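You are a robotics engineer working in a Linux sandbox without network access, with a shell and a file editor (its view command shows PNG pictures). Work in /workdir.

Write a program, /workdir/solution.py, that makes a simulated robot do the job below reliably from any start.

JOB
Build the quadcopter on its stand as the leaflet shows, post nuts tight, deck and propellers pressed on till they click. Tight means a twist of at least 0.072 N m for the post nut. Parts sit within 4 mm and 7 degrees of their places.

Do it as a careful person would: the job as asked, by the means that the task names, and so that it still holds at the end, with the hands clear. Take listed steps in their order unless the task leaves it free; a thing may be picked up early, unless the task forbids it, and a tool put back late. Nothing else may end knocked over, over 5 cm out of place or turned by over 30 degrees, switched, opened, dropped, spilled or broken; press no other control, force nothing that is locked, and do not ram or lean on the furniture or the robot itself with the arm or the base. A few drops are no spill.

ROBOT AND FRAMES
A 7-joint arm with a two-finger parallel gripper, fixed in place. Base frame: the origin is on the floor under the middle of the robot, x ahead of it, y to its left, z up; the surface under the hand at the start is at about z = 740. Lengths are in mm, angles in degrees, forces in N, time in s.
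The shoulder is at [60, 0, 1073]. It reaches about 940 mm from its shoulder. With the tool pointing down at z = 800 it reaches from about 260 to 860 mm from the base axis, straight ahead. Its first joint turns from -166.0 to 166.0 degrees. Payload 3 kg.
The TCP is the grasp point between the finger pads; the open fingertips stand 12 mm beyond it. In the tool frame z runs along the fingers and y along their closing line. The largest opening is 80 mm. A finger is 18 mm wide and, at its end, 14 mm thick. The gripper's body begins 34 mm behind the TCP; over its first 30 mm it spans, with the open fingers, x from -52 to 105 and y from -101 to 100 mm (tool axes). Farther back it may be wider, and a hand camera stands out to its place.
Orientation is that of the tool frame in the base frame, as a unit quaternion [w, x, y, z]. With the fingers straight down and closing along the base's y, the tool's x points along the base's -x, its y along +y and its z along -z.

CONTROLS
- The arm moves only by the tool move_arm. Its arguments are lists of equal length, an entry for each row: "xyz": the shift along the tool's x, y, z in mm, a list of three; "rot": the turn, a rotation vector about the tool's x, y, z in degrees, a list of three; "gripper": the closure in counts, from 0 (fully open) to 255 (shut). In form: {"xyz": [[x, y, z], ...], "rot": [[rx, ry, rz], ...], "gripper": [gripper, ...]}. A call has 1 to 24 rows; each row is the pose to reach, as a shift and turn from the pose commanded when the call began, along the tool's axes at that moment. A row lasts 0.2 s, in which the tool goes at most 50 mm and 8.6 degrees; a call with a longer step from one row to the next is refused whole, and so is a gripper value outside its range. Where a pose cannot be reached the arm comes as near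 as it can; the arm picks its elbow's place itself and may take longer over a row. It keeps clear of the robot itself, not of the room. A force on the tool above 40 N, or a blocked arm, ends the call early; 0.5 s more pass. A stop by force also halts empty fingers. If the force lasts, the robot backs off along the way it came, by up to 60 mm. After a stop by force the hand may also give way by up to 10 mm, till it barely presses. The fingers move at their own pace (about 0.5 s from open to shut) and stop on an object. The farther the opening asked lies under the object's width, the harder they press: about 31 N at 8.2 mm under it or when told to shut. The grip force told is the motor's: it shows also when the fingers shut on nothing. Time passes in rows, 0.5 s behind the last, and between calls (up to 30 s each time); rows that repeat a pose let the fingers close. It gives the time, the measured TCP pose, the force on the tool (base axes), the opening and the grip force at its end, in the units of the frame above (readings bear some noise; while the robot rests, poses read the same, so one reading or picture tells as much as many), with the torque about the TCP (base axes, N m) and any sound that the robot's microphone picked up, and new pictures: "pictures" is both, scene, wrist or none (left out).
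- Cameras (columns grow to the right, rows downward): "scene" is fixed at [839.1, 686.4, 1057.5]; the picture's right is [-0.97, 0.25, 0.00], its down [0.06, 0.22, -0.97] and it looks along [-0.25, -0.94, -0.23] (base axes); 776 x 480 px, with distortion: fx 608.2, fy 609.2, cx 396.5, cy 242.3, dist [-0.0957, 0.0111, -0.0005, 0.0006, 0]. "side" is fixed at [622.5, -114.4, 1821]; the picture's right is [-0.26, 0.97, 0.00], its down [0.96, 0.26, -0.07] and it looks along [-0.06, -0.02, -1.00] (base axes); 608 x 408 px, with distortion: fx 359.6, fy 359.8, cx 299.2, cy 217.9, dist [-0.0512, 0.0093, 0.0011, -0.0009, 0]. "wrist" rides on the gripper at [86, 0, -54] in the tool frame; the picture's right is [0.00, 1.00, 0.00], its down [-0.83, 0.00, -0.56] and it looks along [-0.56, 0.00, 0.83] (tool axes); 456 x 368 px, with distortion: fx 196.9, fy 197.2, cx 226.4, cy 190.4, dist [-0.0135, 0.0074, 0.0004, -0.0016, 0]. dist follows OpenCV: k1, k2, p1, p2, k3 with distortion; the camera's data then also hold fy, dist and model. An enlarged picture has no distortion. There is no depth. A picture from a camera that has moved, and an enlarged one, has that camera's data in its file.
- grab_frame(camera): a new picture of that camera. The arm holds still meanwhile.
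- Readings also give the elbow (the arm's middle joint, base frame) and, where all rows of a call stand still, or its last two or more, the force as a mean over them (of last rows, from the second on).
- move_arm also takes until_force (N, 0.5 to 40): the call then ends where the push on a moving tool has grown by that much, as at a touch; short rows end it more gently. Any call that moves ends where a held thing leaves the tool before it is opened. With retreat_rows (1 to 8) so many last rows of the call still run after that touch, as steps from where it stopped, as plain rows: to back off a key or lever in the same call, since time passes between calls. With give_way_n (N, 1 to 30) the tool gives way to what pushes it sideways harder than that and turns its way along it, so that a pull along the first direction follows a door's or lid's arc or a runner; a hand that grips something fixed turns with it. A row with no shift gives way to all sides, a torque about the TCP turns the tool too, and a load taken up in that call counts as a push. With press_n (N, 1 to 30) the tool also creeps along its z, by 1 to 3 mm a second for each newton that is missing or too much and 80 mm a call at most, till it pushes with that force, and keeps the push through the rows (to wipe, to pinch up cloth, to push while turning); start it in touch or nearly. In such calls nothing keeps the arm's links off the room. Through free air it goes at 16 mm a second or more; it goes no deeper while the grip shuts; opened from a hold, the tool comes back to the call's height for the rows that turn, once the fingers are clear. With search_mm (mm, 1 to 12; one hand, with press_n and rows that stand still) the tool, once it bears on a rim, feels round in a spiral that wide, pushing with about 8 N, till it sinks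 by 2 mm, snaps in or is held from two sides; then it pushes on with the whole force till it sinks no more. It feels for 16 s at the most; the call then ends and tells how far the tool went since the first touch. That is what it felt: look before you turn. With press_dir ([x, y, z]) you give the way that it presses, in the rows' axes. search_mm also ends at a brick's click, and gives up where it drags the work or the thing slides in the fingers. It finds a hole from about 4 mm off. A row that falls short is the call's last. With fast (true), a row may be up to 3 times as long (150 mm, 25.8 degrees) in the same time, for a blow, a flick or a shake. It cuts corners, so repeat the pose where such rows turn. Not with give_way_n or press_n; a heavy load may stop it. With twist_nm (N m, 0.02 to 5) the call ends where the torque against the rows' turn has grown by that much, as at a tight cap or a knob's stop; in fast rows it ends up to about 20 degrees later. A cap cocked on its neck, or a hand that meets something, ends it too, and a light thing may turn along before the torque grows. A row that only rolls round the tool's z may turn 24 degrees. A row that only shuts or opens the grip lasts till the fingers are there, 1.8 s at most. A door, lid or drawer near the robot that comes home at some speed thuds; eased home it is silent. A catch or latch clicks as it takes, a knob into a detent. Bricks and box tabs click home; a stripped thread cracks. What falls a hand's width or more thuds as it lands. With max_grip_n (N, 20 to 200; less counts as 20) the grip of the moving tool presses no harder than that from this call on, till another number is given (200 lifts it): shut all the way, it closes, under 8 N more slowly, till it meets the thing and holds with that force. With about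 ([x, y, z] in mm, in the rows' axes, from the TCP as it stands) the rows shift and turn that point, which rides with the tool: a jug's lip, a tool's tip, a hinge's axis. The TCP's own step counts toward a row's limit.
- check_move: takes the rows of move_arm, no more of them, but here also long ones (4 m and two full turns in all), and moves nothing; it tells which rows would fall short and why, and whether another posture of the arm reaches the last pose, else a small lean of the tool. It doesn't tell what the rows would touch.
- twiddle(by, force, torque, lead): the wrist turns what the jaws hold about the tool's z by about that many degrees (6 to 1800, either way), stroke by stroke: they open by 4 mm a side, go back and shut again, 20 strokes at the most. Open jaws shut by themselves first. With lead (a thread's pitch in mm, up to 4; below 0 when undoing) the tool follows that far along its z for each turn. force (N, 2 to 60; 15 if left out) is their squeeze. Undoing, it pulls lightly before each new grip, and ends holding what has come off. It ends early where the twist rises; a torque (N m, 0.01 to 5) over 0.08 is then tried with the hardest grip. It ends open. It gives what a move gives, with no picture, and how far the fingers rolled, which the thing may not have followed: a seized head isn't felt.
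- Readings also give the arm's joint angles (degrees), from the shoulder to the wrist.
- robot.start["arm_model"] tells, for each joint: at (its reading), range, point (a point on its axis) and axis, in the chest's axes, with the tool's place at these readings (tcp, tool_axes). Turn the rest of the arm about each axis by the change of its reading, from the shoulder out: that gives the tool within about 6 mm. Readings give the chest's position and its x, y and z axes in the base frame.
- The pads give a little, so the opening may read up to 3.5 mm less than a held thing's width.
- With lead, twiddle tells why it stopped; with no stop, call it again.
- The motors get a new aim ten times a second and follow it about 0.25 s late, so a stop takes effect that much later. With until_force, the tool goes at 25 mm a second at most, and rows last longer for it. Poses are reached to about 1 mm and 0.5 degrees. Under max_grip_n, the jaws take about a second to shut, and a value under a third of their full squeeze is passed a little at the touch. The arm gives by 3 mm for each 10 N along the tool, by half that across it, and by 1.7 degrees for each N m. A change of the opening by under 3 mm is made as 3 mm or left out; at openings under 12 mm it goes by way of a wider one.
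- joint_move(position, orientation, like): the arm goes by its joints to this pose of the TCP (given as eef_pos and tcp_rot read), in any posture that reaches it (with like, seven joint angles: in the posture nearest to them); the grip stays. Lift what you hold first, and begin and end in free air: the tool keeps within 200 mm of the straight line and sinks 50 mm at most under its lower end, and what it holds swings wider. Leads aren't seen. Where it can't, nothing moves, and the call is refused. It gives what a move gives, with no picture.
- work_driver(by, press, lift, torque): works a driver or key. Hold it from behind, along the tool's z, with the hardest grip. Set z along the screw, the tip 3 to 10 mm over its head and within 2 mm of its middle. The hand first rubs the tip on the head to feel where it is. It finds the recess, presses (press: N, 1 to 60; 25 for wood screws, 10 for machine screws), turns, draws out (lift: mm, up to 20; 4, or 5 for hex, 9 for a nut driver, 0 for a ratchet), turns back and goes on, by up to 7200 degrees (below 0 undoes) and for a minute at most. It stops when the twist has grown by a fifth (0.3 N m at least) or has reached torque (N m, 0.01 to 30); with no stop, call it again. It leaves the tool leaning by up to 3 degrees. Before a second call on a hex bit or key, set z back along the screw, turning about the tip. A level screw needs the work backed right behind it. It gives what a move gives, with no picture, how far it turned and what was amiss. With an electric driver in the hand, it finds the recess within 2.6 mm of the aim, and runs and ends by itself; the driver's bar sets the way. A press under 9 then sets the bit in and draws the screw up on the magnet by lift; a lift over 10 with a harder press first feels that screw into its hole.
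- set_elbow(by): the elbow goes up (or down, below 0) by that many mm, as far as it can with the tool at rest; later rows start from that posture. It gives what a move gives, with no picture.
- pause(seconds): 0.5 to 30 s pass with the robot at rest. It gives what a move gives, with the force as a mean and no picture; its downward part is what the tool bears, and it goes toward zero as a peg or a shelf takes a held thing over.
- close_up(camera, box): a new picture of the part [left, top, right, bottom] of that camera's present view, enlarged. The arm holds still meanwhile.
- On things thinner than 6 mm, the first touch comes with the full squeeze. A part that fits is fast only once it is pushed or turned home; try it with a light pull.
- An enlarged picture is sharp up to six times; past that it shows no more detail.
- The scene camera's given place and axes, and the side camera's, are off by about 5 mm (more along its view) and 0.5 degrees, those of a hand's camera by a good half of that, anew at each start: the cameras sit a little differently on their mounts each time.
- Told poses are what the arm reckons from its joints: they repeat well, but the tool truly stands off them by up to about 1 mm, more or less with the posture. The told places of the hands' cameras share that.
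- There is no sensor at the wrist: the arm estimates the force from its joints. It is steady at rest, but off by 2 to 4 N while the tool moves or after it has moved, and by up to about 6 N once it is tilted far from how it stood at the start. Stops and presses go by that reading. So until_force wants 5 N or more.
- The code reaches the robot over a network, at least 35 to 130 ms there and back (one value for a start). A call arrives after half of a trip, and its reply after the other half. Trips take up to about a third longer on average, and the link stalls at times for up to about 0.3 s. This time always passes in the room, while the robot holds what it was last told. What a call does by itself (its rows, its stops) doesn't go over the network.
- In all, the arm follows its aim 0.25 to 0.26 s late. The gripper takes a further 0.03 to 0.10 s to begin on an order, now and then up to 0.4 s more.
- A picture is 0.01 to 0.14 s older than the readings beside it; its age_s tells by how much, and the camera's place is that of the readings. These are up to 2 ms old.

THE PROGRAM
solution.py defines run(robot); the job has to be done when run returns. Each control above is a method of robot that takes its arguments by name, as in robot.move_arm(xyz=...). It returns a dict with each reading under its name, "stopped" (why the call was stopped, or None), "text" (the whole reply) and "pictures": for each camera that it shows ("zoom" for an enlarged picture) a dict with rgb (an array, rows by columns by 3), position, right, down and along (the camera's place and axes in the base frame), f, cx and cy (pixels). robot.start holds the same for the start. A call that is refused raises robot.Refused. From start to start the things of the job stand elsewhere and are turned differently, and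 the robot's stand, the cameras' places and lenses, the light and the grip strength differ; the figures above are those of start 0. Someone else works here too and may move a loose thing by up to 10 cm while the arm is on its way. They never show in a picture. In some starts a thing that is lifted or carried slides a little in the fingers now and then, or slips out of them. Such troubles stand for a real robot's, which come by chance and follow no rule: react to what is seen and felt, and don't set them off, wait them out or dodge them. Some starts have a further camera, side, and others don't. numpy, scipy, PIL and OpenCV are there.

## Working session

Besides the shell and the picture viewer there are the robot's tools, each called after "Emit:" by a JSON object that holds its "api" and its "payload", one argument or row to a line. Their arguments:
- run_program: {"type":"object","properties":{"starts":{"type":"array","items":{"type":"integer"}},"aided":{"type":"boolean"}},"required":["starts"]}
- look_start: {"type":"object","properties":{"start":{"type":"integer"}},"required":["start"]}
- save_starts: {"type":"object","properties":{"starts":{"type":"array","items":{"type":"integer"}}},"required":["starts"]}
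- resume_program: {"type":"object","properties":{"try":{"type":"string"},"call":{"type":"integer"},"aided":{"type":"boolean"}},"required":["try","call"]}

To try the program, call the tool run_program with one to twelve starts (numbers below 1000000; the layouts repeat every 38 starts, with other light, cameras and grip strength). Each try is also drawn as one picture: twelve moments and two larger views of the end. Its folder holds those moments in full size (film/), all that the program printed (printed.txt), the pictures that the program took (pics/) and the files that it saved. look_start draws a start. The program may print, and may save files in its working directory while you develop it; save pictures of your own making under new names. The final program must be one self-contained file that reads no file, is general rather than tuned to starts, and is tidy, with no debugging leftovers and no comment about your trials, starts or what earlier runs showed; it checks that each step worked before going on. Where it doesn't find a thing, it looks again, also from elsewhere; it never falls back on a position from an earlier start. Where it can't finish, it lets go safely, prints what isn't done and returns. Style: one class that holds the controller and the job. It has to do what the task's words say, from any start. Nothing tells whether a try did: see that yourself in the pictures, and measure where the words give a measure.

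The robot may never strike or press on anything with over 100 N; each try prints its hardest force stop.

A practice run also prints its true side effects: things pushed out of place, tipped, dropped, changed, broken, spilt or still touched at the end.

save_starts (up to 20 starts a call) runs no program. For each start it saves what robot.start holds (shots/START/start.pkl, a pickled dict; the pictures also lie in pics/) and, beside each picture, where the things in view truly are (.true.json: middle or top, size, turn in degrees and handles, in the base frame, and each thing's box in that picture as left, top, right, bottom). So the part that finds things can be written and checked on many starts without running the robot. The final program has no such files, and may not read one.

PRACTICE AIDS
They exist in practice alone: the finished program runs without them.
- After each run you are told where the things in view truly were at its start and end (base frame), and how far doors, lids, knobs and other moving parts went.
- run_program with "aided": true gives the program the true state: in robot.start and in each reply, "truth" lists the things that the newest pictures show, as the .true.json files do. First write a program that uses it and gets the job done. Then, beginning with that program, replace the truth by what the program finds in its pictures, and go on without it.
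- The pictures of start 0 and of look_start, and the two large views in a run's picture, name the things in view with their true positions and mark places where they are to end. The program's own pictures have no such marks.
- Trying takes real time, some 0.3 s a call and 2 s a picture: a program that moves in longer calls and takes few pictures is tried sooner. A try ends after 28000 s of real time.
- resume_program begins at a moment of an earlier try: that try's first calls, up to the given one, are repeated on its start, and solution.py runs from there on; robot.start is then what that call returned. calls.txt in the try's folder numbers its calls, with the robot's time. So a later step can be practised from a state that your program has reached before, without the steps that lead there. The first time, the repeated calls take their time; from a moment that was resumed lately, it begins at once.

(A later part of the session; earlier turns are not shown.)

```bash
cd /workdir; cat dev/p2.py
```

```text
# ---------------------------------------------------------------- the robot and the kit

TABLE = 740.0
DOWN = pose(pitch=180)
MAT_COLOUR = np.array([130.0, 152.0, 170.0])
# The map of the bench: cells around the stand, in the stand's axes (x to its front).
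CELL = 4.0
GRID = np.mgrid[-560:400:CELL, -660:660:CELL, 0:1].transpose(1, 2, 3, 0)[:, :, 0]

# Ranges of hue, saturation and value once the picture is balanced on the blue mat.
COLOURS = {
    "red": [((342, 373), (0.33, 1), (45, 999))],
    "orange": [((13, 32), (0.6, 1), (100, 999))],
    "brass": [((36, 70), (0.55, 1), (35, 999)), ((45, 70), (0.25, 1), (50, 999))],
    "wood": [((24, 50), (0.28, 0.64), (70, 999))],
    "green": [((105, 163), (0.27, 1), (35, 999))],
    "teal": [((165, 197), (0.4, 1), (35, 999))],
    "blue": [((214, 250), (0.4, 1), (45, 999))],
    "mat": [((180, 240), (0.08, 0.5), (55, 999))],
    "table": [((20, 58), (0.2, 0.85), (40, 999))],
    "white": [((0, 360), (0, 0.11), (135, 999)), ((0, 120), (0, 0.2), (135, 999))],
    "grey": [((0, 360), (0, 0.25), (45, 135))],
    "black": [((0, 360), (0, 0.26), (0, 104)), ((0, 360), (0, 0.14), (0, 140)), ((0, 360), (0, 1), (0, 34))],
    "steel": [((0, 360), (0, 0.16), (0, 999))],
    "label": [((0, 360), (0, 0.17), (0, 999)), ((0, 360), (0, 0.3), (0, 70))],
}

# The hand without its fingers, as boxes (x0, x1, y0, y1, z0, z1) in the tool's axes.
HAND = np.array([(-24, 24, -102, 102, -60, -34), (-32, 32, -104, 104, -115, -50), (-53, -24, -21, 21, -90, -44),
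                 (70, 108, -16, 16, -90, -49), (24, 80, -8, 8, -105, -62), (-50, 50, -50, 50, -270, -100),
                 (-88, 0, -88, 45, -160, -108)], float)

# An upright nut's pose in the axes of one that lies on its side.
NUT_ON_SIDE = pose(z=7, pitch=90) @ pose(z=-8)
SHAPES = {"plate": plate_shape(), "red arm": arm_shape("red"), "black arm": arm_shape("black"),
          "power board": power_shape(), "nut": nut_shape(), "lying nut": moved(NUT_ON_SIDE, nut_shape()),
          "camera": camera_shape(), "autopilot": autopilot_shape(), "deck": deck_shape(), "battery": battery_shape(),
          "white propeller": propeller_shape("white", -1), "orange propeller": propeller_shape("orange", 1)}
COUNTS = {"red arm": 2, "black arm": 2, "nut": 4, "lying nut": 4, "white propeller": 2, "orange propeller": 2}

# For each part, by the last word of its name: the grips to fit it with, and further ones that only serve to shift it.
ROUND, LEANS = range(0, 360, 30), (0, 15, -15, 30, -28, 42)
GRIPS = {
    "plate": grips(55.8, (-3, 0.2), (0, 12, -12, 24, -24)),
    "arm": grips(14.2, (1.2,)),
    "board": grips(53.9, (-2.5, 0.2), (0, 8, -8), QUARTERS),
    "nut": grips(14, (4,), yaws=ROUND),
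    "lying nut": grips(14, (0.8,), (4,), (0,), (45,)),
    "camera": grips(19.1, (9.5,)),
    "autopilot": grips(53.8, (-2.5, 0.2), (0, 8, -8), QUARTERS),
    "deck": grips(33.6, (4.5,)),
    "battery": grips(26.2, (13.6,), (0, 10, -10)) + grips(59.4, (13.6,), yaws=SIDES),
    "propeller": grips(14, (2,)),
}
SHIFTS = {
    "plate": (grips(55.8, (-3, 0.2), (0, 24, -24, 45, -45), leans=LEANS) + grips(44.1, (6,), (20, -20), leans=LEANS)
              + [(pose(yaw=90) @ grip, width) for grip, width in grips(44.1, (6,), (20, -20), leans=LEANS)]
              + grips(27.4, (4.5,), (48,), leans=LEANS) + grips(27.4, (4.5,), (48,), SIDES, LEANS)),
    "arm": grips(27.2, (8,), (54.9,), ROUND, LEANS) + grips(14.2, (0.8,), leans=LEANS),
    "board": grips(53.9, (-2.5, 0.2), yaws=QUARTERS, leans=LEANS),
    "nut": grips(14, (4, 9), yaws=ROUND, leans=LEANS),
    "lying nut": grips(14, (1.5, 5), leans=LEANS) + grips(28.1, (1.5, 5), (6,), SIDES, LEANS),
    "camera": grips(19.1, (6, 13), leans=LEANS) + grips(28, (9,), (4.5,), SIDES, LEANS),
    "autopilot": grips(53.8, (-2.5, 0.2), yaws=QUARTERS, leans=LEANS),
    "deck": grips(33.6, (4.5,), (0, 15, -15), leans=LEANS) + grips(67.4, (9,), yaws=SIDES, leans=LEANS),
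    "battery": grips(26.2, (10,), (0, 15, -15), leans=LEANS) + grips(59.4, (12,), yaws=SIDES, leans=LEANS),
    "propeller": grips(14, (2, 8.3), leans=LEANS),
}


# How far above its seat a part first meets its guides, how far above it a first touch may leave it, and from how high it may be let go.
ENTRY = {"plate": 7, "arm": 16, "board": 12, "nut": 9, "camera": 8.5, "autopilot": 12, "deck": 5, "battery": 12.5,
         "propeller": 9.5}
SHORT = {"nut": 11, "deck": 4.5, "propeller": 8.5}
DROP = {"arm": 4.5}
HOVER = 45.0
# Ways to look at a spot, as (slant of the line of sight, lean of the tool), and first guesses of how a part may lie.
AIMS = [(3, 15), (15, 10), (28, 0), (38, 0), (38, -15), (50, -25)]
STARTS = [np.eye(4), pose(z=10), pose(z=5, roll=12), pose(z=5, roll=-12), pose(z=5, pitch=8), pose(z=5, pitch=-8),
          pose(z=3, roll=25), pose(z=3, roll=-25)]


def family(kind):
    return kind if kind in GRIPS else kind.split()[-1]


def guises(kind):
    """The kinds under which a part may be seen."""
    return ("lying nut", "nut") if kind.endswith("nut") else (kind,)


class Setback(Exception):
    """A step did not work out."""


class Lost(Setback):
    """A loose part is not where it was seen."""


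class QuadcopterBuilder:
    """The controller of the arm and its camera, and the job."""

    def __init__(self, robot):
        self.robot = robot
        start = robot.start
        self.note(start)
        self.opening = 80.0
        arm = start["arm_model"]
        self.arm = {key: np.array(arm[key], float) for key in ("at", "range", "point", "axis")}
        self.arm["axis"] /= norm(self.arm["axis"], axis=1)[:, None]
        self.arm["point"] += start["chest position"]
        self.arm["tool"] = self.frame(np.add(arm["tcp"], start["chest position"]), arm["tool_axes"])
        self.shoulder = self.arm["point"][0]
        wide = start["pictures"]["wrist"]
        self.wide = {"f": wide["f"], "centre": np.array([wide["cx"], wide["cy"]]), "size": wide["rgb"].shape[1::-1]}
        self.eye = inv(self.tool) @ self.frame(wide["position"], [wide[k] for k in ("right", "down", "along")])
        self.mount = np.eye(4)
        self.gains = np.ones(3)
        self.models = {kind: model_of(shape) for kind, shape in SHAPES.items()}
        self.models["stand"] = model_of(stand_shape(), 3.0)
        self.patterns = {kind: pattern_of(shape, 2.0) for kind, shape in SHAPES.items()}
        self.patterns["stand"] = pattern_of(stand_shape(), 5.0)
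        self.models["stack"] = model_of(plate_shape() + around(QUARTERS, moved(pose(20, 20, 10), nut_shape())))
        self.models["leaflet"] = model_of(bar([(0, 0), (-185, 0), (-185, 260)], 210, None), 6.0)
        self.models["pads"] = pads_model()
        self.stand = None
        self.table = TABLE
        self.scenery = np.zeros((0, 3))
        self.regions = {}
        self.leaflet = None
        self.loose = []
        self.built = []
        self.held = None

    # ------------------------------------------------------------ kinematics

    @staticmethod
    def frame(position, axes):
        T = np.eye(4)
        T[:3, :3], T[:3, 3] = Rotation.from_matrix(np.array(axes, float).T).as_matrix(), position
        return T

    def forward(self, joints):
        """The tool's pose, and a point and the axis of each joint."""
        T, points, axes = np.eye(4), [], []
        for point, axis, angle in zip(self.arm["point"], self.arm["axis"], np.radians(joints - self.arm["at"])):
            points.append(apply(T, point))
            axes.append(T[:3, :3] @ axis)
            turn = np.eye(4)
            turn[:3, :3] = cv2.Rodrigues(axis * angle)[0]
            turn[:3, 3] = point - turn[:3, :3] @ point
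            T = T @ turn
        return T @ self.arm["tool"], np.array(points), np.array(axes)

    def bearing(self, point):
        return np.degrees(np.arctan2(point[1] - self.shoulder[1], point[0] - self.shoulder[0]))

    def posture(self, goal, seed=None):
        """Joint angles with the elbow up that reach a pose and keep off the joints' limits, or None."""
        low, high = (self.arm["range"] + np.array([8, 6, 8, 6, 12, 8, 10])[:, None] * (1, -1)).T
        middle, free = (low[6] + high[6]) / 2, [0, 1, 3, 4, 5, 6]
        bearing = self.bearing(apply(goal, (0, 0, -200)))
        joints = np.array([bearing, 20, 0, 110, 0, 50, bearing - yaw_of(goal)]) if seed is None else seed.copy()
        for _ in range(25):
            T, points, axes = self.forward(joints)
            miss = np.r_[goal[:3, 3] - T[:3, 3], 300 * cv2.Rodrigues(goal[:3, :3] @ T[:3, :3].T)[0].ravel()]
            if norm(miss) < 0.3:
                if seed is None:
                    joints[6] = middle + wrap(joints[6] - middle)
                return joints if np.all((joints > low) & (joints < high)) else None
            J = np.c_[np.cross(axes, T[:3, 3] - points), 300 * axes].T[:, free]
            step = np.degrees(np.linalg.solve(J.T @ J + 100 * np.eye(6), J.T @ miss))
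            joints[free] += step * min(1.0, 25 / np.abs(step).max())
        return None

    # ------------------------------------------------------------ room for the hand

    def obstacles(self, but=None):
        """Points on everything that the hand must keep off."""
        things = self.loose + self.built + ([] if self.stand is None else [{"kind": "stand", "pose": self.stand}])
        return np.vstack([self.scenery] + [self.cloud(thing) for thing in things if thing is not but])

    def room(self, tool, opening, cloud, carried=False, fingers=True):
        """The gap between the hand at a pose and the nearest of some points; below zero where they meet."""
        half = opening / 2
        boxes = [HAND]
        if fingers:
            for y0, y1, x, z0, z1 in ((0, 14, 9, -34, 12), (0, 20, 10.5, -34, -6), (0, 26, 10.5, -34, -14)):
                boxes.append([(-x, x, half + y0, half + y1, z0, z1), (-x, x, -half - y1, -half - y0, z0, z1)])
        if carried and self.held:
            corners = apply(self.held["pose"], self.models[self.held["kind"]]["corners"])
            boxes.append([np.c_[corners.min(0), corners.max(0)].ravel()])
        boxes = np.vstack(boxes).reshape(-1, 3, 2)
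        local = apply(inv(tool), cloud)
        local = local[(local[:, 2] < boxes[:, 2, 1].max() + 50) & (np.abs(local[:, :2]) < 160).all(1)]
        gap = 50.0
        for sides in boxes if len(local) else []:
            beyond = np.maximum(sides[:, 0] - local, local - sides[:, 1])
            gap = min(gap, (norm(np.maximum(beyond, 0), axis=1) + np.minimum(beyond.max(1), 0)).min())
        body = np.array([corner for sides in HAND.reshape(-1, 3, 2) for corner in itertools.product(*sides)])
        return min(gap, apply(tool, body)[:, 2].min() - self.table)

    # ------------------------------------------------------------ motion

    def note(self, reply):
        """Keep the readings of a reply."""
        w, x, y, z = reply["tcp_rot"]
        self.tool = self.frame(reply["eef_pos"], Rotation.from_quat([x, y, z, w]).as_matrix().T)
        self.joints = np.array(reply["joint angles"], float)
        self.width = reply["gripper_width"]
        self.force = np.array(reply["wrist_force"], float)
        self.rested = False
        return reply

    def rows(self, steps, **options):
        """One call of move_arm, through shifts and turns in the tool's axes."""
        closure = int(round(np.clip(255 * (1 - self.opening / 80), 0, 255)))
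        return self.note(self.robot.move_arm(xyz=[[float(v) for v in step[:3]] for step in steps],
                                             rot=[[float(v) for v in step[3:]] for step in steps],
                                             gripper=[closure] * len(steps), **options))

    def glide(self, goal, stride=35.0, **options):
        """Go to a pose along a straight line. With a force limit the move may end at a touch."""
        while True:
            step = step_of(inv(self.tool) @ goal)
            count = int(max(norm(step[:3]) / stride, norm(step[3:]) / 7)) + 1
            reply = self.rows([step * (k + 1) / count for k in range(min(count, 24))], **options)
            if reply["stopped"] and "until_force" not in options:
                raise Setback("a move was stopped: " + reply["stopped"])
            if count <= 24 or reply["stopped"]:
                return reply

    def settle(self, goal, within=0.25):
        """Go to a pose and take out what is left of the error."""
        for _ in range(4):
            self.glide(goal, 20.0)
            miss = step_of(inv(self.tool) @ goal)
            if norm(miss[:3]) < within and norm(miss[3:]) < within:
                return
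        if norm(miss[:3]) > 2 or norm(miss[3:]) > 2:
            raise Setback("the arm does not reach a pose")

    def jaws(self, opening):
        if opening != self.opening:
            self.opening = opening
            self.rows([np.zeros(6)] * 3)

    def swing(self, joints):
        """Go to a posture by the joints, in pieces that each stay near a straight line."""
        first = self.joints.copy()
        pieces = int(np.abs(joints - first)[:6].max() / 50) + 1
        for k in range(1, pieces + 1):
            aim = first + (joints - first) * k / pieces
            T = self.forward(aim)[0]
            x, y, z, w = Rotation.from_matrix(T[:3, :3]).as_quat()
            try:
                reply = self.note(self.robot.joint_move(position=T[:3, 3].tolist(), orientation=[w, x, y, z],
                                                        like=aim.tolist()))
            except self.robot.Refused as why:
                raise Setback(f"a move was refused: {why}")
            if reply["stopped"]:
                raise Setback("a move was stopped: " + reply["stopped"])

    def travel(self, goal):
        """Go to a pose in free air, by the lowest way that clears everything."""
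        cloud = self.obstacles()
        for level in (0, 110, 170, 250, 330):
            start, end = (raised(T, max(0, self.table + level - T[2, 3])) for T in (self.tool, goal))
            first, last = self.posture(start, self.joints), self.posture(end)
            if last is None:
                continue
            first = self.joints if first is None else first
            count = int(np.abs(last - first).max() / 6) + 3
            if all(self.room(self.forward(joints)[0], self.width, cloud, carried=True) > 22
                   for joints in np.linspace(first, last, count)):
                if start[2, 3] > self.tool[2, 3] + 1:
                    self.glide(start)
                self.swing(last)
                if end[2, 3] > goal[2, 3] + 1:
                    self.glide(goal)
                return
        raise Setback("no clear way to a pose")

    # ------------------------------------------------------------ pictures

    def shoot(self, points=None, margin=0.0):
        """An enlarged picture from the hand camera of the space around some points, or of its whole view."""
        if not self.rested:
            self.note(self.robot.pause(seconds=1.0))
            self.rested = True
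< truncated lines 293-319 >
... = self.obstacles()
        turns = sorted(range(-180, 180, 30), key=lambda turn: abs(abs(turn) - away))
        for (slant, lean), turn in itertools.product(aims, turns):
            tool = self.viewpoint(point, distance, yaw_of(self.tool) + turn, slant, lean)
            joints = self.posture(tool) if self.room(tool, self.width, cloud, carried=True) > 25 else None
            if joints is not None and abs(joints[6] - self.joints[6]) < 200:
                return self.travel(tool)
        raise Setback("no place to look from")

    def balance(self, view):
        """Set the colour gains so that the mat, the bluest large thing in a picture, has its known colour."""
        pixels = view["smooth"][::3, ::3].reshape(-1, 3)
        pixels = pixels[pixels.min(1) > 60]
        if len(pixels) > 500:
            order = np.argsort(pixels[:, 2] / pixels[:, 0])
            self.gains = MAT_COLOUR / np.median(pixels[order[int(0.75 * len(order)):int(0.95 * len(order))]], axis=0)
            view["masks"] = {}

    def mask(self, view, colour):
        """Where a picture shows a colour; never on the fingers."""
        masks = view["masks"]
        if not masks:
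            masks["hsv"] = cv2.cvtColor((view["smooth"] * self.gains).astype(np.float32), cv2.COLOR_RGB2HSV)
            masks["fingers"] = np.zeros(view["smooth"].shape[:2], np.uint8)
            for points, _ in finger_shape(view["width"]):
                outline = project(view, apply(inv(view["told"] @ self.mount) @ view["tool"], points))
                cv2.fillConvexPoly(masks["fingers"], cv2.convexHull(outline.astype(np.int32)), 1)
        if colour not in masks:
            hue, saturation, value = cv2.split(masks["hsv"])
            found = np.zeros(hue.shape, bool)
            for (h0, h1), (s0, s1), (v0, v1) in COLOURS[colour]:
                found |= ((hue - h0) % 360 <= h1 - h0) & (saturation >= s0) & (saturation <= s1) & (value >= v0) & (value <= v1)
            masks[colour] = cv2.GaussianBlur((found & (masks["fingers"] == 0)).astype(np.float32), (0, 0), 0.8)
        return masks[colour]

    def ground(self, view, pixels, height):
        """Where the rays of some pixels meet a level plane."""
        camera = view["told"] @ self.mount
        rays = np.c_[(pixels - view["centre"]) / view["f"], np.ones(len(pixels))] @ camera[:3, :3].T
        return camera[:3, 3] + rays * ((height - camera[2, 3]) / np.minimum(rays[:, 2], -0.05))[:, None]

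    # ------------------------------------------------------------ finding by colour

    def likeness(self, pattern, view, spots, level, count=70):
        """How well a pattern fits a picture at spots (x, y of its anchor, and yaw), from 0 to 1."""
        world = inv(view["told"] @ self.mount).astype(np.float32)
        spots = np.asarray(spots, np.float32)
        cos, sin = np.cos(np.radians(spots[:, 2:])), np.sin(np.radians(spots[:, 2:]))

        def share(points, image):
            x, y, z = (points[:count] - (*pattern["anchor"][:2], -level)).astype(np.float32).T
            X, Y = spots[:, :1] + cos * x - sin * y, spots[:, 1:2] + sin * x + cos * y
            u, v, w = (row[0] * X + row[1] * Y + (row[2] * z + row[3]) for row in world[:3])
            scale = np.float32(view["f"]) / np.maximum(w, 1)
            u, v = u * scale + np.float32(view["centre"][0]), v * scale + np.float32(view["centre"][1])
            return np.concatenate([cv2.remap(image, u[k:k + 30000], v[k:k + 30000], cv2.INTER_LINEAR).mean(1)
                                   for k in range(0, len(u), 30000)])

        inside = np.prod([(0.08 + 0.92 * share(points, self.mask(view, colour))) ** weight
                          for weight, (colour, points) in zip(pattern["weights"], pattern["groups"].items())], axis=0)
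        return inside * (1 - share(pattern["ring"], self.mask(view, next(iter(pattern["groups"])))))

    def spot(self, name, view, allowed=None, most=4, known=()):
        """The best places of a pattern in a picture, apart from known things, as (likeness, pose on the table)."""
        pattern, level = self.patterns[name], self.table
        cell, anchor = pattern["cell"], pattern["anchor"]
        rows, columns = np.nonzero((self.mask(view, next(iter(pattern["groups"]))) > 0.6) & ~self.outline(view, known))
        places = self.ground(view, np.c_[columns, rows], level + anchor[2])
        if allowed is not None:
            places = places[allowed(places)]
        places = np.unique(np.round(places[:, :2] / (1.7 * cell)), axis=0) * 1.7 * cell
        if not len(places):
            return []
        spots = np.c_[np.repeat(places, 45, axis=0), np.tile(np.arange(0, 360, 8), len(places))]
        spots = spots[np.argsort(-self.likeness(pattern, view, spots, level, 12))[:4000]]
        spots = spots[np.argsort(-self.likeness(pattern, view, spots, level))]
        middle = complex(*(pattern["middle"] - anchor)[:2])
        found = []
        while len(spots) and len(found) < most:
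            middles = spots[:, 0] + 1j * spots[:, 1] + middle * np.exp(1j * np.radians(spots[:, 2]))
            found.append(max((self.polish(pattern, view, middles[0], spots[0, 2] + turn, level) for turn in QUARTERS),
                             key=lambda item: item[0]))
            spots = spots[np.abs(middles - middles[0]) > 8 * cell]
        return sorted(found, key=lambda item: -item[0])

    def polish(self, pattern, view, middle, yaw, level):
        """The best place of a pattern near a guess of its middle (as x + iy) and yaw."""
        moves = np.array(list(itertools.product((0, -1, 1), repeat=3))) * (pattern["cell"], pattern["cell"], 4)
        best, lever = np.array([middle.real, middle.imag, yaw]), complex(*(pattern["anchor"] - pattern["middle"])[:2])
        for size in (1, 1, 1, 0.5, 0.5, 0.25):
            tries = best + size * moves
            anchors = tries[:, 0] + 1j * tries[:, 1] + lever * np.exp(1j * np.radians(tries[:, 2]))
            scores = self.likeness(pattern, view, np.c_[anchors.real, anchors.imag, tries[:, 2]], level)
            best = tries[scores.argmax()]
        return float(scores.max()), pose(*best[:2], level, best[2]) @ pose(*-pattern["middle"][:2])

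    # ------------------------------------------------------------ measuring by edges

    def visible(self, model, T, view, blockers=()):
        """The edge points of a model that a picture should show. Blockers are things that may hide them."""
        camera = view["told"] @ self.mount
        local = inv(camera) @ T
        points, eye = model["points"], inv(local)[:3, 3]
        front1, front2 = (np.sum(model[key] * (eye - points), axis=1) > 0 for key in ("n1", "n2"))
        crease = np.sum(model["n1"] * model["n2"], axis=1) < 0.87
        pixels = project(view, apply(local, points))
        framed = ((pixels > 4) & (pixels < np.array(view["tone"].shape[1::-1]) - 5)).all(1)
        index = np.flatnonzero(((front1 != front2) | (front1 & crease)) & framed)
        index = index[~hidden(model["hulls"], points[index], eye, -0.12)]
        screens = [(planes_of(finger_shape(view["width"] + 1.6) + slab(22, 102, -60, -34, None)), view["tool"], 0.7)]
        screens += [(self.models[other["kind"]]["hulls"], other["pose"], -0.12) for other in blockers]
        screens += [(self.models[other["kind"]]["hulls"], other["pose"], 0.7) for other in view["held"]]
        for hulls, place, margin in screens:
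            back = inv(place)
            index = index[~hidden(hulls, apply(back @ T, points[index]), apply(back, camera[:3, 3]), margin)]
        return index

    @staticmethod
    def nearest_edges(view, pixels, across, reach):
        """For each pixel, the offset along a direction to the most likely edge, and that edge's strength."""
        offsets = np.arange(-np.ceil(reach) - 2, np.ceil(reach) + 2.5)
        line = pixels[:, None] + offsets[None, :, None] * across[:, None]
        along = across[:, None, ::-1] * (1, -1)
        profile = sum(cv2.remap(view["tone"], (line + k * along).astype(np.float32), None, cv2.INTER_LINEAR,
                                borderMode=cv2.BORDER_REPLICATE) for k in (-1.5, 0, 1.5)) / 3
        slope = norm(profile[:, 2:] - profile[:, :-2], axis=2)
        before, here, after = slope[:, :-2], slope[:, 1:-1], slope[:, 2:]
        strength = here * ((here >= before) & (here > after))
        best = np.arange(len(pixels)), (np.sqrt(strength) * np.exp(-(offsets[2:-2] / reach) ** 2)).argmax(1)
        bend = np.minimum(before[best] - 2 * here[best] + after[best], -1e-6)
        return offsets[2:-2][best[1]] + np.clip((before[best] - after[best]) / bend / 2, -0.5, 0.5), strength[best]

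    def fit(self, model, T, views, slack, reaches=(2, 1.3, 0.8, 0.5, 0.35), blockers=(), play=()):
        """Fit a model's pose to the edges in pictures, within reaches that shrink from pass to pass.

        slack tells how far the pose may be off along and about its own axes. With such a play of the camera's
        mount, that is fitted too. Returns the pose and the share of the model's edges that the pictures show there.
        """
        jobs = [(view, self.visible(model, T, view, blockers)) for view in views]
        jobs = [(view, index) for view, index in jobs if len(index) > 8]
        if not jobs:
            return T, 0.0
        prior = 0.5 / np.maximum(np.r_[slack, play], 1e-3) ** 2
        total = np.zeros(len(prior))
        for reach in reaches:
            blocks = []
            for view, index in jobs:
                local = inv(view["told"] @ self.mount) @ T
                points = apply(local, model["points"][index])
                pixels = project(view, points)
                along = project(view, points + 0.1 * model["along"][index] @ local[:3, :3].T) - pixels
                across = along[:, ::-1] * (1, -1) / (norm(along, axis=1)[:, None] + 1e-9)
                scale = view["f"] / np.median(points[:, 2])
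                offset, strength = self.nearest_edges(view, pixels, across, max(2.0, reach * scale))
                pull = np.c_[across, -np.sum(across * points[:, :2], axis=1) / points[:, 2]] * view["f"] / points[:, 2:]
                own = pull @ local[:3, :3]
                rates = [own, np.radians(np.cross(model["points"][index], own))]
                rates += [-pull, -np.radians(np.cross(points, pull))] if play else []
                blocks.append((np.hstack(rates) / scale, offset / scale, model["weight"][index],
                               np.clip((strength - 0.03) / 0.15, 0, 1), np.full(len(index), max(0.5 / scale, reach / 4))))
            J, miss, weight, strength, spread = (np.concatenate(column) for column in zip(*blocks))
            step = np.zeros(len(prior))
            for loose in (2, 2, 1, 1, 1):
                trust = weight * strength / (1 + ((miss - J @ step) / spread / loose) ** 2) ** 2
                step = np.linalg.solve(J.T @ (J * trust[:, None]) + np.diag(prior), J.T @ (trust * miss) - prior * total)
            total += step
            T = T @ nudge(step)
            if play:
                self.mount = self.mount @ nudge(step[6:])
        shown = (np.abs(miss - J @ step) < 2.5 * spread) * np.minimum(2 * strength, 1)
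        return T, float(weight @ shown / weight.sum())

    # ------------------------------------------------------------ getting to know the bench

    def find_stand(self):
        """Scan the room from above until the stand shows."""
        self.glide(raised(self.tool, max(0, TABLE + 330 - self.tool[2, 3])))
        first = self.bearing(self.tool[:3, 3])
        bearings = sorted((-65, -25, 15, 55, 95, 135), key=lambda bearing: abs(wrap(bearing - first)))
        for radius, bearing in itertools.product((480, 620), bearings):
            point = apply(pose(*self.shoulder[:2], TABLE, bearing), (radius, 0, 0))
            self.swing(self.posture(self.viewpoint(point, 420, bearing, 10, 18)))
            view = self.shoot()
            self.balance(view)
            for score, place in self.spot("stand", view, lambda p: norm(p - point, axis=1) < 420, most=1):
                if score < 0.4:
                    continue
                self.look_down(place[:3, 3], 400, [(10, 15), (25, 0)])
                view = self.shoot(place[:3, 3], 200)
                self.balance(view)
                for score, place in self.spot("stand", view, most=1):
                    place, shown = self.fit(self.models["stand"], place, [view], (5, 5, 0, 0, 0, 3), (6, 4, 3, 2, 1.5))
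                    if score > 0.5 and shown > 0.5:
                        self.stand = place
                        return [view]
        raise Setback("the stand is not to be seen")

    def calibrate(self, views):
        """See the stand from several sides, and fit the camera's mount: its aim by the stand, its place by the fingers."""
        model, centre = self.models["stand"], apply(self.stand, (0, 0, 15))
        corners = apply(self.stand, model["corners"])
        for turn, distance, slant, lean in ((-95, 230, 22, 0), (-30, 300, 38, 0), (30, 210, 15, 10), (100, 240, 22, 0),
                                            (185, 220, 20, 0)):
            tool = self.viewpoint(centre, distance, self.bearing(centre) + turn, slant, lean)
            if self.posture(tool) is not None:
                self.travel(tool)
                views = views + [self.shoot(corners, 6)]
        self.eye = self.eye @ nudge(np.mean([step_of(inv(view["reading"] @ self.eye) @ view["told"]) for view in views], axis=0))
        view = self.see_pads()
        for _ in range(3):
            self.fit_pads(view, [(0, 0, 0)])
            self.stand, shown = self.fit(model, self.stand, views, (5, 5, 5, 0.2, 0.2, 3), (5, 4, 3, 2, 1.5, 1, 0.7),
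                                         play=(0, 0, 0, 1, 1, 1))
        if shown < 0.45:
            raise Setback("the stand does not look as it should")
        self.table = self.stand[2, 3]

    def see_pads(self):
        """A picture in which the open fingers' pads stand out against the bench, and are found."""
        for away in (0, 90, 180):
            self.look_down(self.stand[:3, 3], 170, [(50, 0), (40, 0), (28, 0)], away)
            view = {**self.shoot(apply(self.tool, [(0, -50, 4), (0, 50, 4)]), 14), "width": 200}
            if self.fit_pads(view, itertools.product((-5, -2.5, 0, 2.5, 5), (-5, -2.5, 0, 2.5, 5), (-8, -4, 0, 4, 8))):
                return view
        raise Setback("the fingers do not show well")

    def fit_pads(self, view, guesses):
        """Shift the camera's mount so that the pads show where they are. Tells whether they were found."""
        camera = view["told"] @ self.mount
        T, shown = max((self.fit(self.models["pads"], camera @ pose(*guess) @ inv(camera) @ view["tool"], [view],
                                 (3, 3, 3, 0.6, 0, 0.6), (2.5, 1.7, 1, 0.6, 0.4, 0.3)) for guess in guesses), key=lambda item: item[1])
        if shown > 0.8:
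            self.mount = inv(view["told"]) @ view["tool"] @ inv(T) @ camera
        return shown > 0.8
```

```bash
cd /workdir; sed -n 288,322p dev/p2.py; cat dev/p3.py; cat dev/p5.py
```

```text
    def shoot(self, points=None, margin=0.0):
        """An enlarged picture from the hand camera of the space around some points, or of its whole view."""
        if not self.rested:
            self.note(self.robot.pause(seconds=1.0))
            self.rested = True
        size = np.array(self.wide["size"], float)
        middle, half = size / 2, size / 2
        if points is not None:
            local = apply(inv(self.tool @ self.eye @ self.mount), np.atleast_2d(points))
            pixels, spread = project(self.wide, local), margin * self.wide["f"] / np.maximum(local[:, 2:], 30)
            low, high = np.clip((pixels - spread).min(0), 0, size), np.clip((pixels + spread).max(0), 0, size)
            half = size / 2 * max(((high - low) / size).max(), 1 / 6)
            middle = np.clip((low + high) / 2, half, size - half)
        corners = [int(v) for v in (*(middle - half), *(middle + half))]
        picture = self.robot.close_up(camera="wrist", box=corners)["pictures"]["zoom"]
        told = self.frame(picture["position"], [picture[k] for k in ("right", "down", "along")])
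        reading, self.tool = self.tool, told @ inv(self.eye)
        smooth = cv2.GaussianBlur(picture["rgb"].astype(np.float32), (0, 0), 0.7)
        return {"smooth": smooth, "tone": np.log(smooth + 25), "told": told, "f": picture["f"], "masks": {},
                "centre": np.array([picture["cx"], picture["cy"]]), "tool": self.tool, "reading": reading, "width": self.width,
                "held": [{**self.held, "pose": self.tool @ self.held["pose"]}] if self.held else []}

    def viewpoint(self, point, distance, yaw, slant, lean=0.0):
        """The tool pose from which the camera sees a point at a distance and slant, with the tool leaning so."""
        tool = pose(yaw=yaw, pitch=lean) @ DOWN
        sight = apply(pose(yaw=yaw, pitch=-slant), (0, 0, -distance))
        tool[:3, 3] = np.asarray(point) - sight - tool[:3, :3] @ self.eye[:3, 3]
        return tool

    def look_down(self, point, distance, aims, away=0):
        """Bring the camera over a point, by the first of some (slant, lean) aims that has room; turned away by some degrees if it can."""
        cloud = self.obstacles()
        turns = sorted(range(-180, 180, 30), key=lambda turn: abs(abs(turn) - away))
        for (slant, lean), turn in itertools.product(aims, turns):
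            tool = self.viewpoint(point, distance, yaw_of(self.tool) + turn, slant, lean)
    def overview(self):
        """Pictures from above that cover the bench around the stand: enlarged ones, and whole ones."""
        near, wide = [], []
        for x, y in ((90, -310), (90, 0), (90, 310), (-160, 310), (-160, 0), (-160, -310)):
            self.look_down(apply(self.stand, (x, y, 0)), 390, [(0, 22), (12, 10), (22, 0), (22, -15), (35, -15)])
            near.append(self.shoot(apply(self.stand, [(x + a, y + b, 0) for a in (-170, 170) for b in (-200, 200)])))
            wide.append(self.shoot())
        return near, wide

    def sample(self, view, image, height=0.0):
        """An image's values where a picture shows the map's cells at a height; -1 where it does not show them."""
        local = apply(inv(view["told"] @ self.mount) @ self.stand, GRID + (0, 0, height))
        image = np.where(view["masks"]["fingers"], -1, image).astype(np.float32)
        return cv2.remap(image, project(view, local).astype(np.float32), None, cv2.INTER_NEAREST, borderValue=-1)

    def within(self, region, points):
        """Which points lie in a region of the map."""
        cells = np.round((apply(inv(self.stand), points) - GRID[0, 0])[..., :2] / CELL).astype(int)
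        cells = np.clip(cells, 0, np.array(region.shape) - 1)
        return region[cells[..., 0], cells[..., 1]]

    def outline(self, view, things):
        """Where a picture shows some things."""
        image = np.zeros(view["smooth"].shape[:2], np.uint8)
        for thing in things:
            local = inv(view["told"] @ self.mount) @ thing["pose"]
            for points, _ in self.models[thing["kind"]]["solids"]:
                points = apply(local, points)
                if points[:, 2].min() > 5:
                    cv2.fillConvexPoly(image, cv2.convexHull(project(view, points).astype(np.int32)), 1)
        return image > 0

    def chart(self, views):
        """Map the table and its mats, and find the leaflet: the outline that hides the table from every side."""
        seen = {colour: np.max([self.sample(view, self.mask(view, colour)) for view in views], axis=0)
                for colour in ("mat", "green", "table")}
        green = span_of(seen["green"] > 0.5)
        table = span_of((seen["table"] > 0.5) | green)
        self.regions = {"table": table, "green": green, "mat": span_of((seen["mat"] > 0.5) & grown(table, -2), 3000)}
        bare = np.max(list(seen.values()), axis=0)
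        covered = np.where(table & (bare >= 0), 1 - 2 * bare, 0).astype(np.float32)
        tries = []
        for yaw in np.arange(-40, 40, 1.5):
            kernel = np.zeros((141, 141), np.float32)
            for out, sign in ((-6, 1), (6, -1)):
                rim = apply(pose(yaw=yaw), [(x, y * (210 + out), 0) for x, y in ((-90, -1), (out, -1), (out, 1), (-90, 1))])
                cv2.polylines(kernel, [np.round(rim[:, 1::-1] / CELL + 70).astype(np.int32)], False, sign, 2)
            score = cv2.filter2D(covered, -1, kernel / np.abs(kernel).sum(), borderType=cv2.BORDER_CONSTANT)
            tries.append((score.max(), *GRID.reshape(-1, 3)[score.argmax()], yaw))
        score, *place = max(tries)
        if score < 0.35:
            raise Setback("the leaflet is not to be seen")
        place = self.fit(self.models["leaflet"], self.stand @ pose(*place), views, (5, 5, 0, 0, 0, 1), (6, 4, 3))[0]
        self.leaflet = {"kind": "leaflet", "pose": place}

    def cloud(self, thing):
        return apply(thing["pose"], self.models[thing["kind"]]["cloud"])

    def take_stock(self, views, kinds):
        """Find the loose parts of some kinds anew: the likeliest ones that do not lie in one another."""
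        self.loose = [thing for thing in self.loose if thing["kind"] not in kinds]
        bench, found = grown(self.regions["table"], 4), []
        for kind, view in itertools.product(kinds, views):
            for score, place in self.spot(kind, view, lambda points: self.within(bench, points), COUNTS.get(kind, 1) + 1,
                                          [self.leaflet] + self.built):
                if score > 0.35:
                    place, shown = self.fit(self.models[kind], place, [view], (3, 3, 5, 2, 2, 4), (3, 2, 1.5, 1))
                    found.append({"kind": kind, "pose": place, "score": score * shown ** 2})
        for thing in sorted(found, key=lambda thing: -thing["score"]):
            alike = [other for other in self.loose + self.built if other["kind"] in guises(thing["kind"])]
            if thing["score"] > 0.2 and len(alike) < COUNTS.get(thing["kind"], 1):
                taken = cKDTree(np.vstack([np.zeros((1, 3))] + [self.cloud(other) for other in self.loose])[:, :2])
                if np.mean(taken.query(self.cloud(thing)[:, :2])[0] < 3) < 0.3:
                    self.loose.append(thing)

    def carve(self, views):
        """Map what else stands on the bench: the space in front of which no picture shows bare table or mat."""
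        inner = grown(self.regions["table"], -2)
        on_mat = grown(self.regions["mat"], -1)
        lands = {"mat": grown(self.regions["mat"], 2), "green": grown(self.regions["green"], 2),
                 "table": ~on_mat & ~grown(self.regions["green"], -1)}
        known = self.loose + self.built + [self.leaflet, {"kind": "stand", "pose": self.stand}]
        images = []
        for view in views:
            pixels = np.indices(view["smooth"].shape[1::-1]).T
            places = self.ground(view, pixels.reshape(-1, 2), self.table).reshape(*pixels.shape[:2], 3)
            bare = sum(self.mask(view, colour) * self.within(land, places) for colour, land in lands.items()) > 0.7
            bare |= grown(self.outline(view, known), 3)
            block = grown(self.mask(view, "table") > 0.4, 1) & self.within(on_mat, places)
            images.append([np.where(self.within(inner, places), free, -1) for free in (bare, bare | block)])
        points, below = [], inner
        for height in (9, 15, 23, 32, 45, 57, 70):
            seen = np.array([self.sample(view, pair[height > 10], height) for view, pair in zip(views, images)])
            sure = np.sum(seen == 0, axis=0) >= (1 if height < 10 else 2)
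            below = inner & (seen.max(0) < 1) & (sure | below & (height > 10))
            if height > 32:
                below = grown(grown(below, -4), 4)
            points.append(GRID[below & ~grown(below, -1) | below & (np.indices(inner.shape).sum(0) % 3 == 0)] + (0, 0, height))
        rear = GRID[self.regions["table"]][:, 0].min()
        wall = np.mgrid[rear:rear + 1, -660:660:20, 0:700:20].reshape(3, -1).T
        self.scenery = np.vstack([apply(self.stand, np.vstack(points + [wall])), self.cloud(self.leaflet)])

    # ------------------------------------------------------------ the job

    def survey(self, kinds):
        near, wide = self.overview()
        self.take_stock(near, kinds)
        self.carve(near + wide)

    def get_ready(self):
        first = self.find_stand()
        near, wide = self.overview()
        self.calibrate(first + near)
        self.chart(near + wide)
        self.take_stock(near, [kind for kind in SHAPES if kind != "nut"])
        self.carve(near + wide)
```

```bash
cd /workdir; cat dev/p4.py
```

```text
    # ------------------------------------------------------------ measuring parts

    def corners(self, thing):
        return apply(thing["pose"], self.models[thing["kind"]]["corners"])

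    def middle(self, thing):
        return apply(thing["pose"], self.models[thing["kind"]]["middle"])

    def neighbours(self, thing):
        """The known things that may hide some of a thing."""
        things = [other for other in self.loose + self.built if other is not thing]
        return [other for other in things if norm(self.middle(other) - self.middle(thing)) < 130]

    def sight(self, thing):
        """Look down on a loose part; if it has been moved, find it by its colours. Returns a picture of it."""
        expected = self.middle(thing)
        others = [other for other in self.loose if other is not thing]
        for aims, away in ((AIMS, 0), (AIMS[2:], 90)):
            self.look_down(expected, 220, aims, away)
            view = self.shoot(self.corners(thing), 14)
            place, shown = self.fit(self.models[thing["kind"]], thing["pose"], [view], (4, 4, 1, 1, 1, 4), (4, 3, 2, 1.4, 1, 0.7))
            if shown > 0.75:
                thing["pose"] = place
                return view
            view = self.shoot(expected, 150)
            found = [{"kind": kind, "pose": place, "score": score} for kind in guises(thing["kind"])
                     for score, place in self.spot(kind, view, lambda p: norm(p - expected, axis=1) < 170, 3,
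                                                   others + self.built + [self.leaflet]) if score > 0.35]
            found = [item for item in found if all(norm(self.middle(item) - self.middle(other)) > 14 for other in others)]
            if found:
                thing.update(max(found, key=lambda item: item["score"] - norm(self.middle(item) - expected) / 900))
                if norm(self.middle(thing) - expected) > 40:
                    self.look_down(self.middle(thing), 220, aims)
                return self.shoot(self.corners(thing), 14)
        raise Lost(f"the {thing['kind']} is not where it was")

    def locate(self, thing):
        """Measure a loose part's pose from two sides. It may lie flat, on a block, or lean on something."""
        views = [self.sight(thing)]
        centre = self.middle(thing)
        self.look_down(centre, 190, AIMS[2:], away=70)
        views.append(self.shoot(self.corners(thing), 14))
        places = [(kind, place) for kind in guises(thing["kind"])
                  for _, place in self.spot(kind, views[0], lambda p: norm(p - centre, axis=1) < 70, 1)]
        guesses = [(thing["kind"], thing["pose"])] + [(kind, place @ start) for start in STARTS for kind, place in places]
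        blockers, best = [other for other in self.built if norm(self.middle(other) - centre) < 130], (0.0, None, None)
        for kind, guess in guesses:
            T, shown = self.fit(self.models[kind], guess, views, (4, 4, 6, 6, 6, 5), (4, 3, 2, 1.4, 1, 0.7, 0.5), blockers)
            best = max(best, (shown, kind, T), key=lambda item: item[0])
            if shown > 0.88:
                break
        shown, kind, T = best
        if shown < 0.55:
            raise Lost(f"the {thing['kind']} does not look as it should")
        if kind == "lying nut":
            T = T @ pose(z=7) @ pose(roll=-np.degrees(np.arctan2(T[2, 1], T[2, 2]))) @ pose(z=-7)
        if slant_of(T[:3, 2]) < 4:
            level, fine = self.fit(self.models[kind], pose(*T[:3, 3], yaw_of(T)), views, (1, 1, 1, 0, 0, 1), (1.5, 1, 0.7, 0.5), blockers)
            T = level if fine > shown - 0.06 else T
        thing.update(kind=kind, pose=T)

    def check_held(self):
        """Measure where the part sits in the fingers, as it may have slid or turned."""
        held, model = self.held, self.models[self.held["kind"]]
        view = {**self.shoot(apply(self.tool @ held["pose"], model["corners"]), 8), "held": []}
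        mix = (held["pose"][:3, :3] ** 2).T
        slack = lambda *sizes: np.sqrt(np.r_[mix @ np.square(sizes[:3]), mix @ np.square(sizes[3:])])
        T, shown = self.fit(model, view["tool"] @ held["pose"], [view], slack(1, 1, 0.3, 0.5, 0.7, 1.5), (1.5, 1, 0.7, 0.5, 0.35))
        if shown < 0.75:
            slid = max((self.fit(model, view["tool"] @ pose(x, 0, z + 6, 0, turn) @ pose(z=-6) @ held["pose"], [view],
                                 slack(3, 1, 3, 0.5, 8, 1.5), (3, 2, 1.4, 1, 0.7, 0.5, 0.35))
                        for x, z, turn in itertools.product((0, -3, 3), (0, 3.5), (0, -6, 6, -14, 14, -26, 26))), key=lambda item: item[1])
            T, shown = slid if slid[1] > shown + 0.12 else (T, shown)
        if shown < 0.4:
            raise Setback(f"the {held['kind']} does not sit in the fingers as it should")
        held["pose"] = inv(view["tool"]) @ T

    # ------------------------------------------------------------ taking and setting down

    def ease(self, tool, opening, cloud):
        """The room that the hand has on its way down to a pose; -1 if it cannot get there."""
        if apply(tool, [(x, y * (opening / 2 + 14), 12) for x in (-9, 9) for y in (-1, 1)])[:, 2].min() < self.table - 0.8:
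            return -1.0
        room = min(self.room(tool, opening, cloud), self.room(tool, opening, cloud, fingers=False) - 3)
        if room > 0:
            room = min(room, *(self.room(raised(tool, height), opening, cloud) for height in (15, HOVER)))
        joints = self.posture(tool) if room > 0 else None
        return -1.0 if joints is None or self.posture(raised(tool, HOVER), joints) is None else room

    def nearby(self, point, but=None):
        cloud = self.obstacles(but)
        return cloud[norm(cloud[:, :2] - point[:2], axis=1) < 320]

    def choose_grip(self, thing, ways, fits=lambda grip, width: True):
        """The first of some grips that has good room around a part, else the one with most: (grip, width, opening)."""
        cloud, own, best = self.nearby(self.middle(thing), thing), self.cloud(thing), (0.7, None)
        for grip, width in ways:
            tool = thing["pose"] @ grip
            for opening in (min(80, width + 10), width + 5):
                room = min(self.ease(tool, opening, cloud), 2.5) + (opening - width - 5) / 5
                if room > best[0] and room > 0.7 + (opening - width - 5) / 5 and self.room(tool, opening, own, fingers=False) > 2 and fits(grip, width):
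                    best = room, (grip, width, opening)
            if best[0] > 3.4:
                break
        return best[1]

    def descend(self, goal, force=8.0, stride=3.0):
        """Go down to a pose until a touch. Returns how far above it the tool has stayed."""
        for _ in range(2):
            stopped = self.glide(goal, stride, until_force=force)["stopped"]
            left = self.tool[2, 3] - goal[2, 3]
            if stopped or left < 0.4:
                break
        return left

    def grasp(self, thing, grip, width, opening):
        """Take a part and lift it."""
        model = self.models[thing["kind"]]
        self.travel(raised(thing["pose"] @ grip, HOVER))
        self.jaws(opening)
        T, shown = self.fit(model, thing["pose"], [self.shoot(self.corners(thing), 8)], (2, 2, 0.15, 0, 0, 2),
                            (2.5, 1.7, 1.1, 0.7, 0.5), self.neighbours(thing))
        if shown < 0.5:
            raise Setback(f"the {thing['kind']} has moved")
        thing["pose"] = T
        self.settle(raised(T @ grip, max(8.0, self.corners(thing)[:, 2].max() + 14 - (T @ grip)[2, 3])))
        if self.descend(T @ grip) > 1.5:
            raise Setback(f"the fingers met something beside the {thing['kind']}")
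        self.jaws(0)
        if not -4 < self.width - width < 2.5:
            self.jaws(opening)
            raise Setback(f"the fingers did not get the {thing['kind']}")
        inside = inv(self.tool) @ T
        self.held = {"kind": thing["kind"], "width": self.width, "pose": nudge(step_of(inside @ grip) * (1, 0, 1, 0, 1, 0)) @ inv(grip)}
        self.loose = [other for other in self.loose if other is not thing]
        if T[2, 3] > self.table + 3:
            under = self.cloud(thing)
            under[:, 2] = self.table + 10
            self.scenery = np.vstack([self.scenery, under[norm(under[:, :2] - self.middle(thing)[:2], axis=1) < 28]])
        self.check_held()
        self.glide(raised(self.tool, HOVER), 15.0)

    def let_go(self, gap=3.5):
        """Open the fingers and lift them off the part. Returns it as a thing."""
        thing = {"kind": self.held["kind"], "pose": self.tool @ self.held["pose"]}
        self.held = None
        self.jaws(min(80.0, self.width + 1 + 2 * gap))
        self.glide(raised(self.tool, HOVER), 15.0)
        return thing

    def free_spots(self):
        """Places on the mat within easy reach, the roomiest first."""
        cloud = self.obstacles()
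        spots = apply(self.stand, GRID[::5, ::5][grown(self.regions["mat"], -8)[::5, ::5]])
        room = cKDTree(cloud[:, :2]).query(spots[:, :2])[0]
        reach = norm(spots[:, :2] - self.shoulder[:2], axis=1)
        score = np.minimum(room, 110) - np.maximum(np.abs(reach - 520) - 130, 0) - 0.02 * norm(spots - self.tool[:3, 3], axis=1)
        chosen = []
        for spot in spots[np.argsort(-score)]:
            if len(chosen) < 25 and all(norm(spot - other) > 35 for other in chosen):
                chosen.append(spot)
        return chosen

    def set_down(self, wanted=lambda thing: True, lean=None):
        """Put the held part on a free place of the mat, where it can then be taken as wanted. Returns it.

        With lean, the tool leans so and the part is let go a little aslant, to settle by itself.
        """
        kind, width = self.held["kind"], self.held["width"]
        model = self.models[kind]

        def tool_for(place):
            tool = place @ inv(self.held["pose"])
            if lean is not None:
                tool = pose(yaw=yaw_of(tool), pitch=lean) @ DOWN
                tool[:3, 3] = place[:3, 3] - apply(tool, self.held["pose"][:3, 3])
            low = min(apply(tool @ self.held["pose"], model["corners"])[:, 2].min(),
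                      apply(tool, [(-9, 0, 12), (9, 0, 12)])[:, 2].min() - 0.5)
            return raised(tool, self.table - low)

        for spot in self.free_spots():
            cloud = self.nearby(spot)
            tree = cKDTree(cloud[:, :2])
            for turn in sorted(range(-180, 180, 20), key=abs):
                place = pose(*spot, yaw_of(self.tool @ self.held["pose"]) + turn) @ pose(*-model["middle"][:2])
                thing = {"kind": kind, "pose": place}
                if (tree.query(self.cloud(thing)[:, :2])[0].min() > 14 and self.ease(tool_for(place), width + 9, cloud) > 3
                        and wanted(thing)):
                    self.travel(raised(tool_for(place), HOVER))
                    self.check_held()
                    self.glide(raised(tool_for(place), 6), 20.0)
                    self.descend(raised(tool_for(place), -0.3), 6.0, 1.5)
                    self.let_go()
                    self.loose.append(thing)
                    return thing
        raise Setback(f"no free place for the {kind}")

    def fetch(self, kind, seats):
        """Get a part of a kind into the fingers so that it can go to one of some seats. Returns that seat."""
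        def plan(thing):
            if thing["kind"] == "lying nut":
                return self.choose_grip(thing, GRIPS["lying nut"])
            return self.choose_grip(thing, GRIPS[family(kind)], lambda grip, width: self.seat_for(kind, grip, width, seats) is not None)

        def shift(thing):
            T = thing["pose"]
            level = inv(T) @ pose(*T[:3, 3], yaw_of(T))
            ways = SHIFTS[family(thing["kind"])]
            return self.choose_grip(thing, ways + [(level @ grip, width) for grip, width in ways] * int(slant_of(T[:3, 2]) > 1))

        if not any(thing["kind"] in guises(kind) for thing in self.loose):
            self.survey(guises(kind))
        things = [thing for thing in self.loose if thing["kind"] in guises(kind)]
        if not things:
            raise Setback(f"no {kind} is to be seen")
        thing = min(things, key=lambda thing: 0 if plan(thing) else 1 if shift(thing) else 2) if len(things) > 1 else things[0]
        for _ in range(5):
            try:
                self.locate(thing)
            except Lost:
                self.loose = [other for other in self.loose if other is not thing]
                raise
            way = plan(thing)
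            if way and thing["kind"] == kind:
                self.grasp(thing, *way)
                return self.seat_for(kind, way[0], way[1], seats)
            if way:
                self.grasp(thing, *way)
                self.held.update(kind="nut", pose=self.held["pose"] @ NUT_ON_SIDE)
                thing = self.set_down(plan, lean=-28)
            elif way := shift(thing):
                self.grasp(thing, *way)
                thing = self.set_down(plan)
            else:
                raise Setback(f"the fingers have no room at the {kind}")
        raise Setback(f"the {kind} could not be taken")

    # ------------------------------------------------------------ fitting parts

    def clearance(self, tool, width, most):
        """How far above a pose the fingers have room to open, up to some height; None if they have none."""
        cloud = self.nearby(tool[:3, 3])
        for height in np.arange(0, most + 0.1, 0.5):
            if self.ease(raised(tool, height), width + 5, cloud) > 0.3:
                return height
        return None

    def seat_for(self, kind, grip, width, seats):
        """The seat, as (base, offset), that the hand reaches best with a grip; None if it reaches none."""
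        choices = []
        for base, offset in seats:
            tool = base["pose"] @ offset @ grip
            if self.clearance(tool, width, DROP.get(family(kind), 0)) is not None:
                choices.append((abs(self.posture(tool)[6] - self.arm["range"][6].mean()), base, offset))
        return min(choices, key=lambda item: item[0])[1:] if choices else None

    def remeasure(self, base, views):
        """Fit a part of the build to pictures anew."""
        kind = base["kind"]
        if kind == "plate" and sum(thing["kind"] == "nut" for thing in self.built) == 4:
            kind = "stack"
        blockers = [thing for thing in self.built if thing is not base and (kind, thing["kind"]) != ("stack", "nut")]
        base["pose"], shown = self.fit(self.models[kind], base["pose"], views, (1, 1, 0.4, 0.1, 0.1, 1),
                                       (2, 1.4, 1, 0.7, 0.5, 0.35), blockers)
        if shown < 0.4:
            raise Setback(f"the {base['kind']} does not look as it should")

    def line_up(self, base, offset, entry):
        """Bring the held part just over the height at which it enters its seat. Returns the tool's pose when seated."""
        goal = lambda: base["pose"] @ offset @ inv(self.held["pose"])
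        scene = np.vstack([apply(base["pose"] @ offset, self.models[self.held["kind"]]["corners"]), self.corners(base)])
        self.travel(raised(goal(), entry + 45))
        for look in range(6):
            if look < 2:
                self.check_held()
            self.remeasure(base, [self.shoot(scene, 4)])
            miss = step_of(inv(self.tool) @ raised(goal(), entry + 3))
            if norm(miss[:2]) < 0.35 and abs(miss[2]) < 1.5 and norm(miss[3:]) < 0.5:
                break
            self.glide(raised(goal(), entry + 3), 12.0)
        return goal()

    def insert(self, base, offset):
        """Lower the held part into its seat."""
        kind = self.held["kind"]
        entry = ENTRY[family(kind)]
        for attempt in range(3):
            goal = self.line_up(base, offset, entry)
            drop = self.clearance(goal, self.held["width"], 5) or 0.0
            left = self.descend(raised(goal, drop or -1.0), 7.0, 1.5) - (0 if drop else 1.0)
            if left < SHORT.get(family(kind), 2.5):
                return left
            self.glide(raised(self.tool, entry + 10), 15.0)
        raise Setback(f"the {kind} does not go into its seat")

    def inspect(self, thing, seat):
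        """Measure a part that has been let go at its seat. Returns how far off it is, in the seat's axes."""
        views = [self.shoot(apply(seat, self.models[thing["kind"]]["corners"]), 8)]
        self.look_down(seat[:3, 3], 170, AIMS[1:], away=70)
        views.append(self.shoot(apply(seat, self.models[thing["kind"]]["corners"]), 8))
        fits = [self.fit(self.models[thing["kind"]], seat @ start, views, (2, 2, 2, 2, 2, 2), (2.5, 1.7, 1.1, 0.7, 0.5), self.built)
                for start in (np.eye(4), pose(z=4))]
        thing["pose"], shown = max(fits, key=lambda item: item[1])
        return step_of(inv(seat) @ thing["pose"]), shown
```

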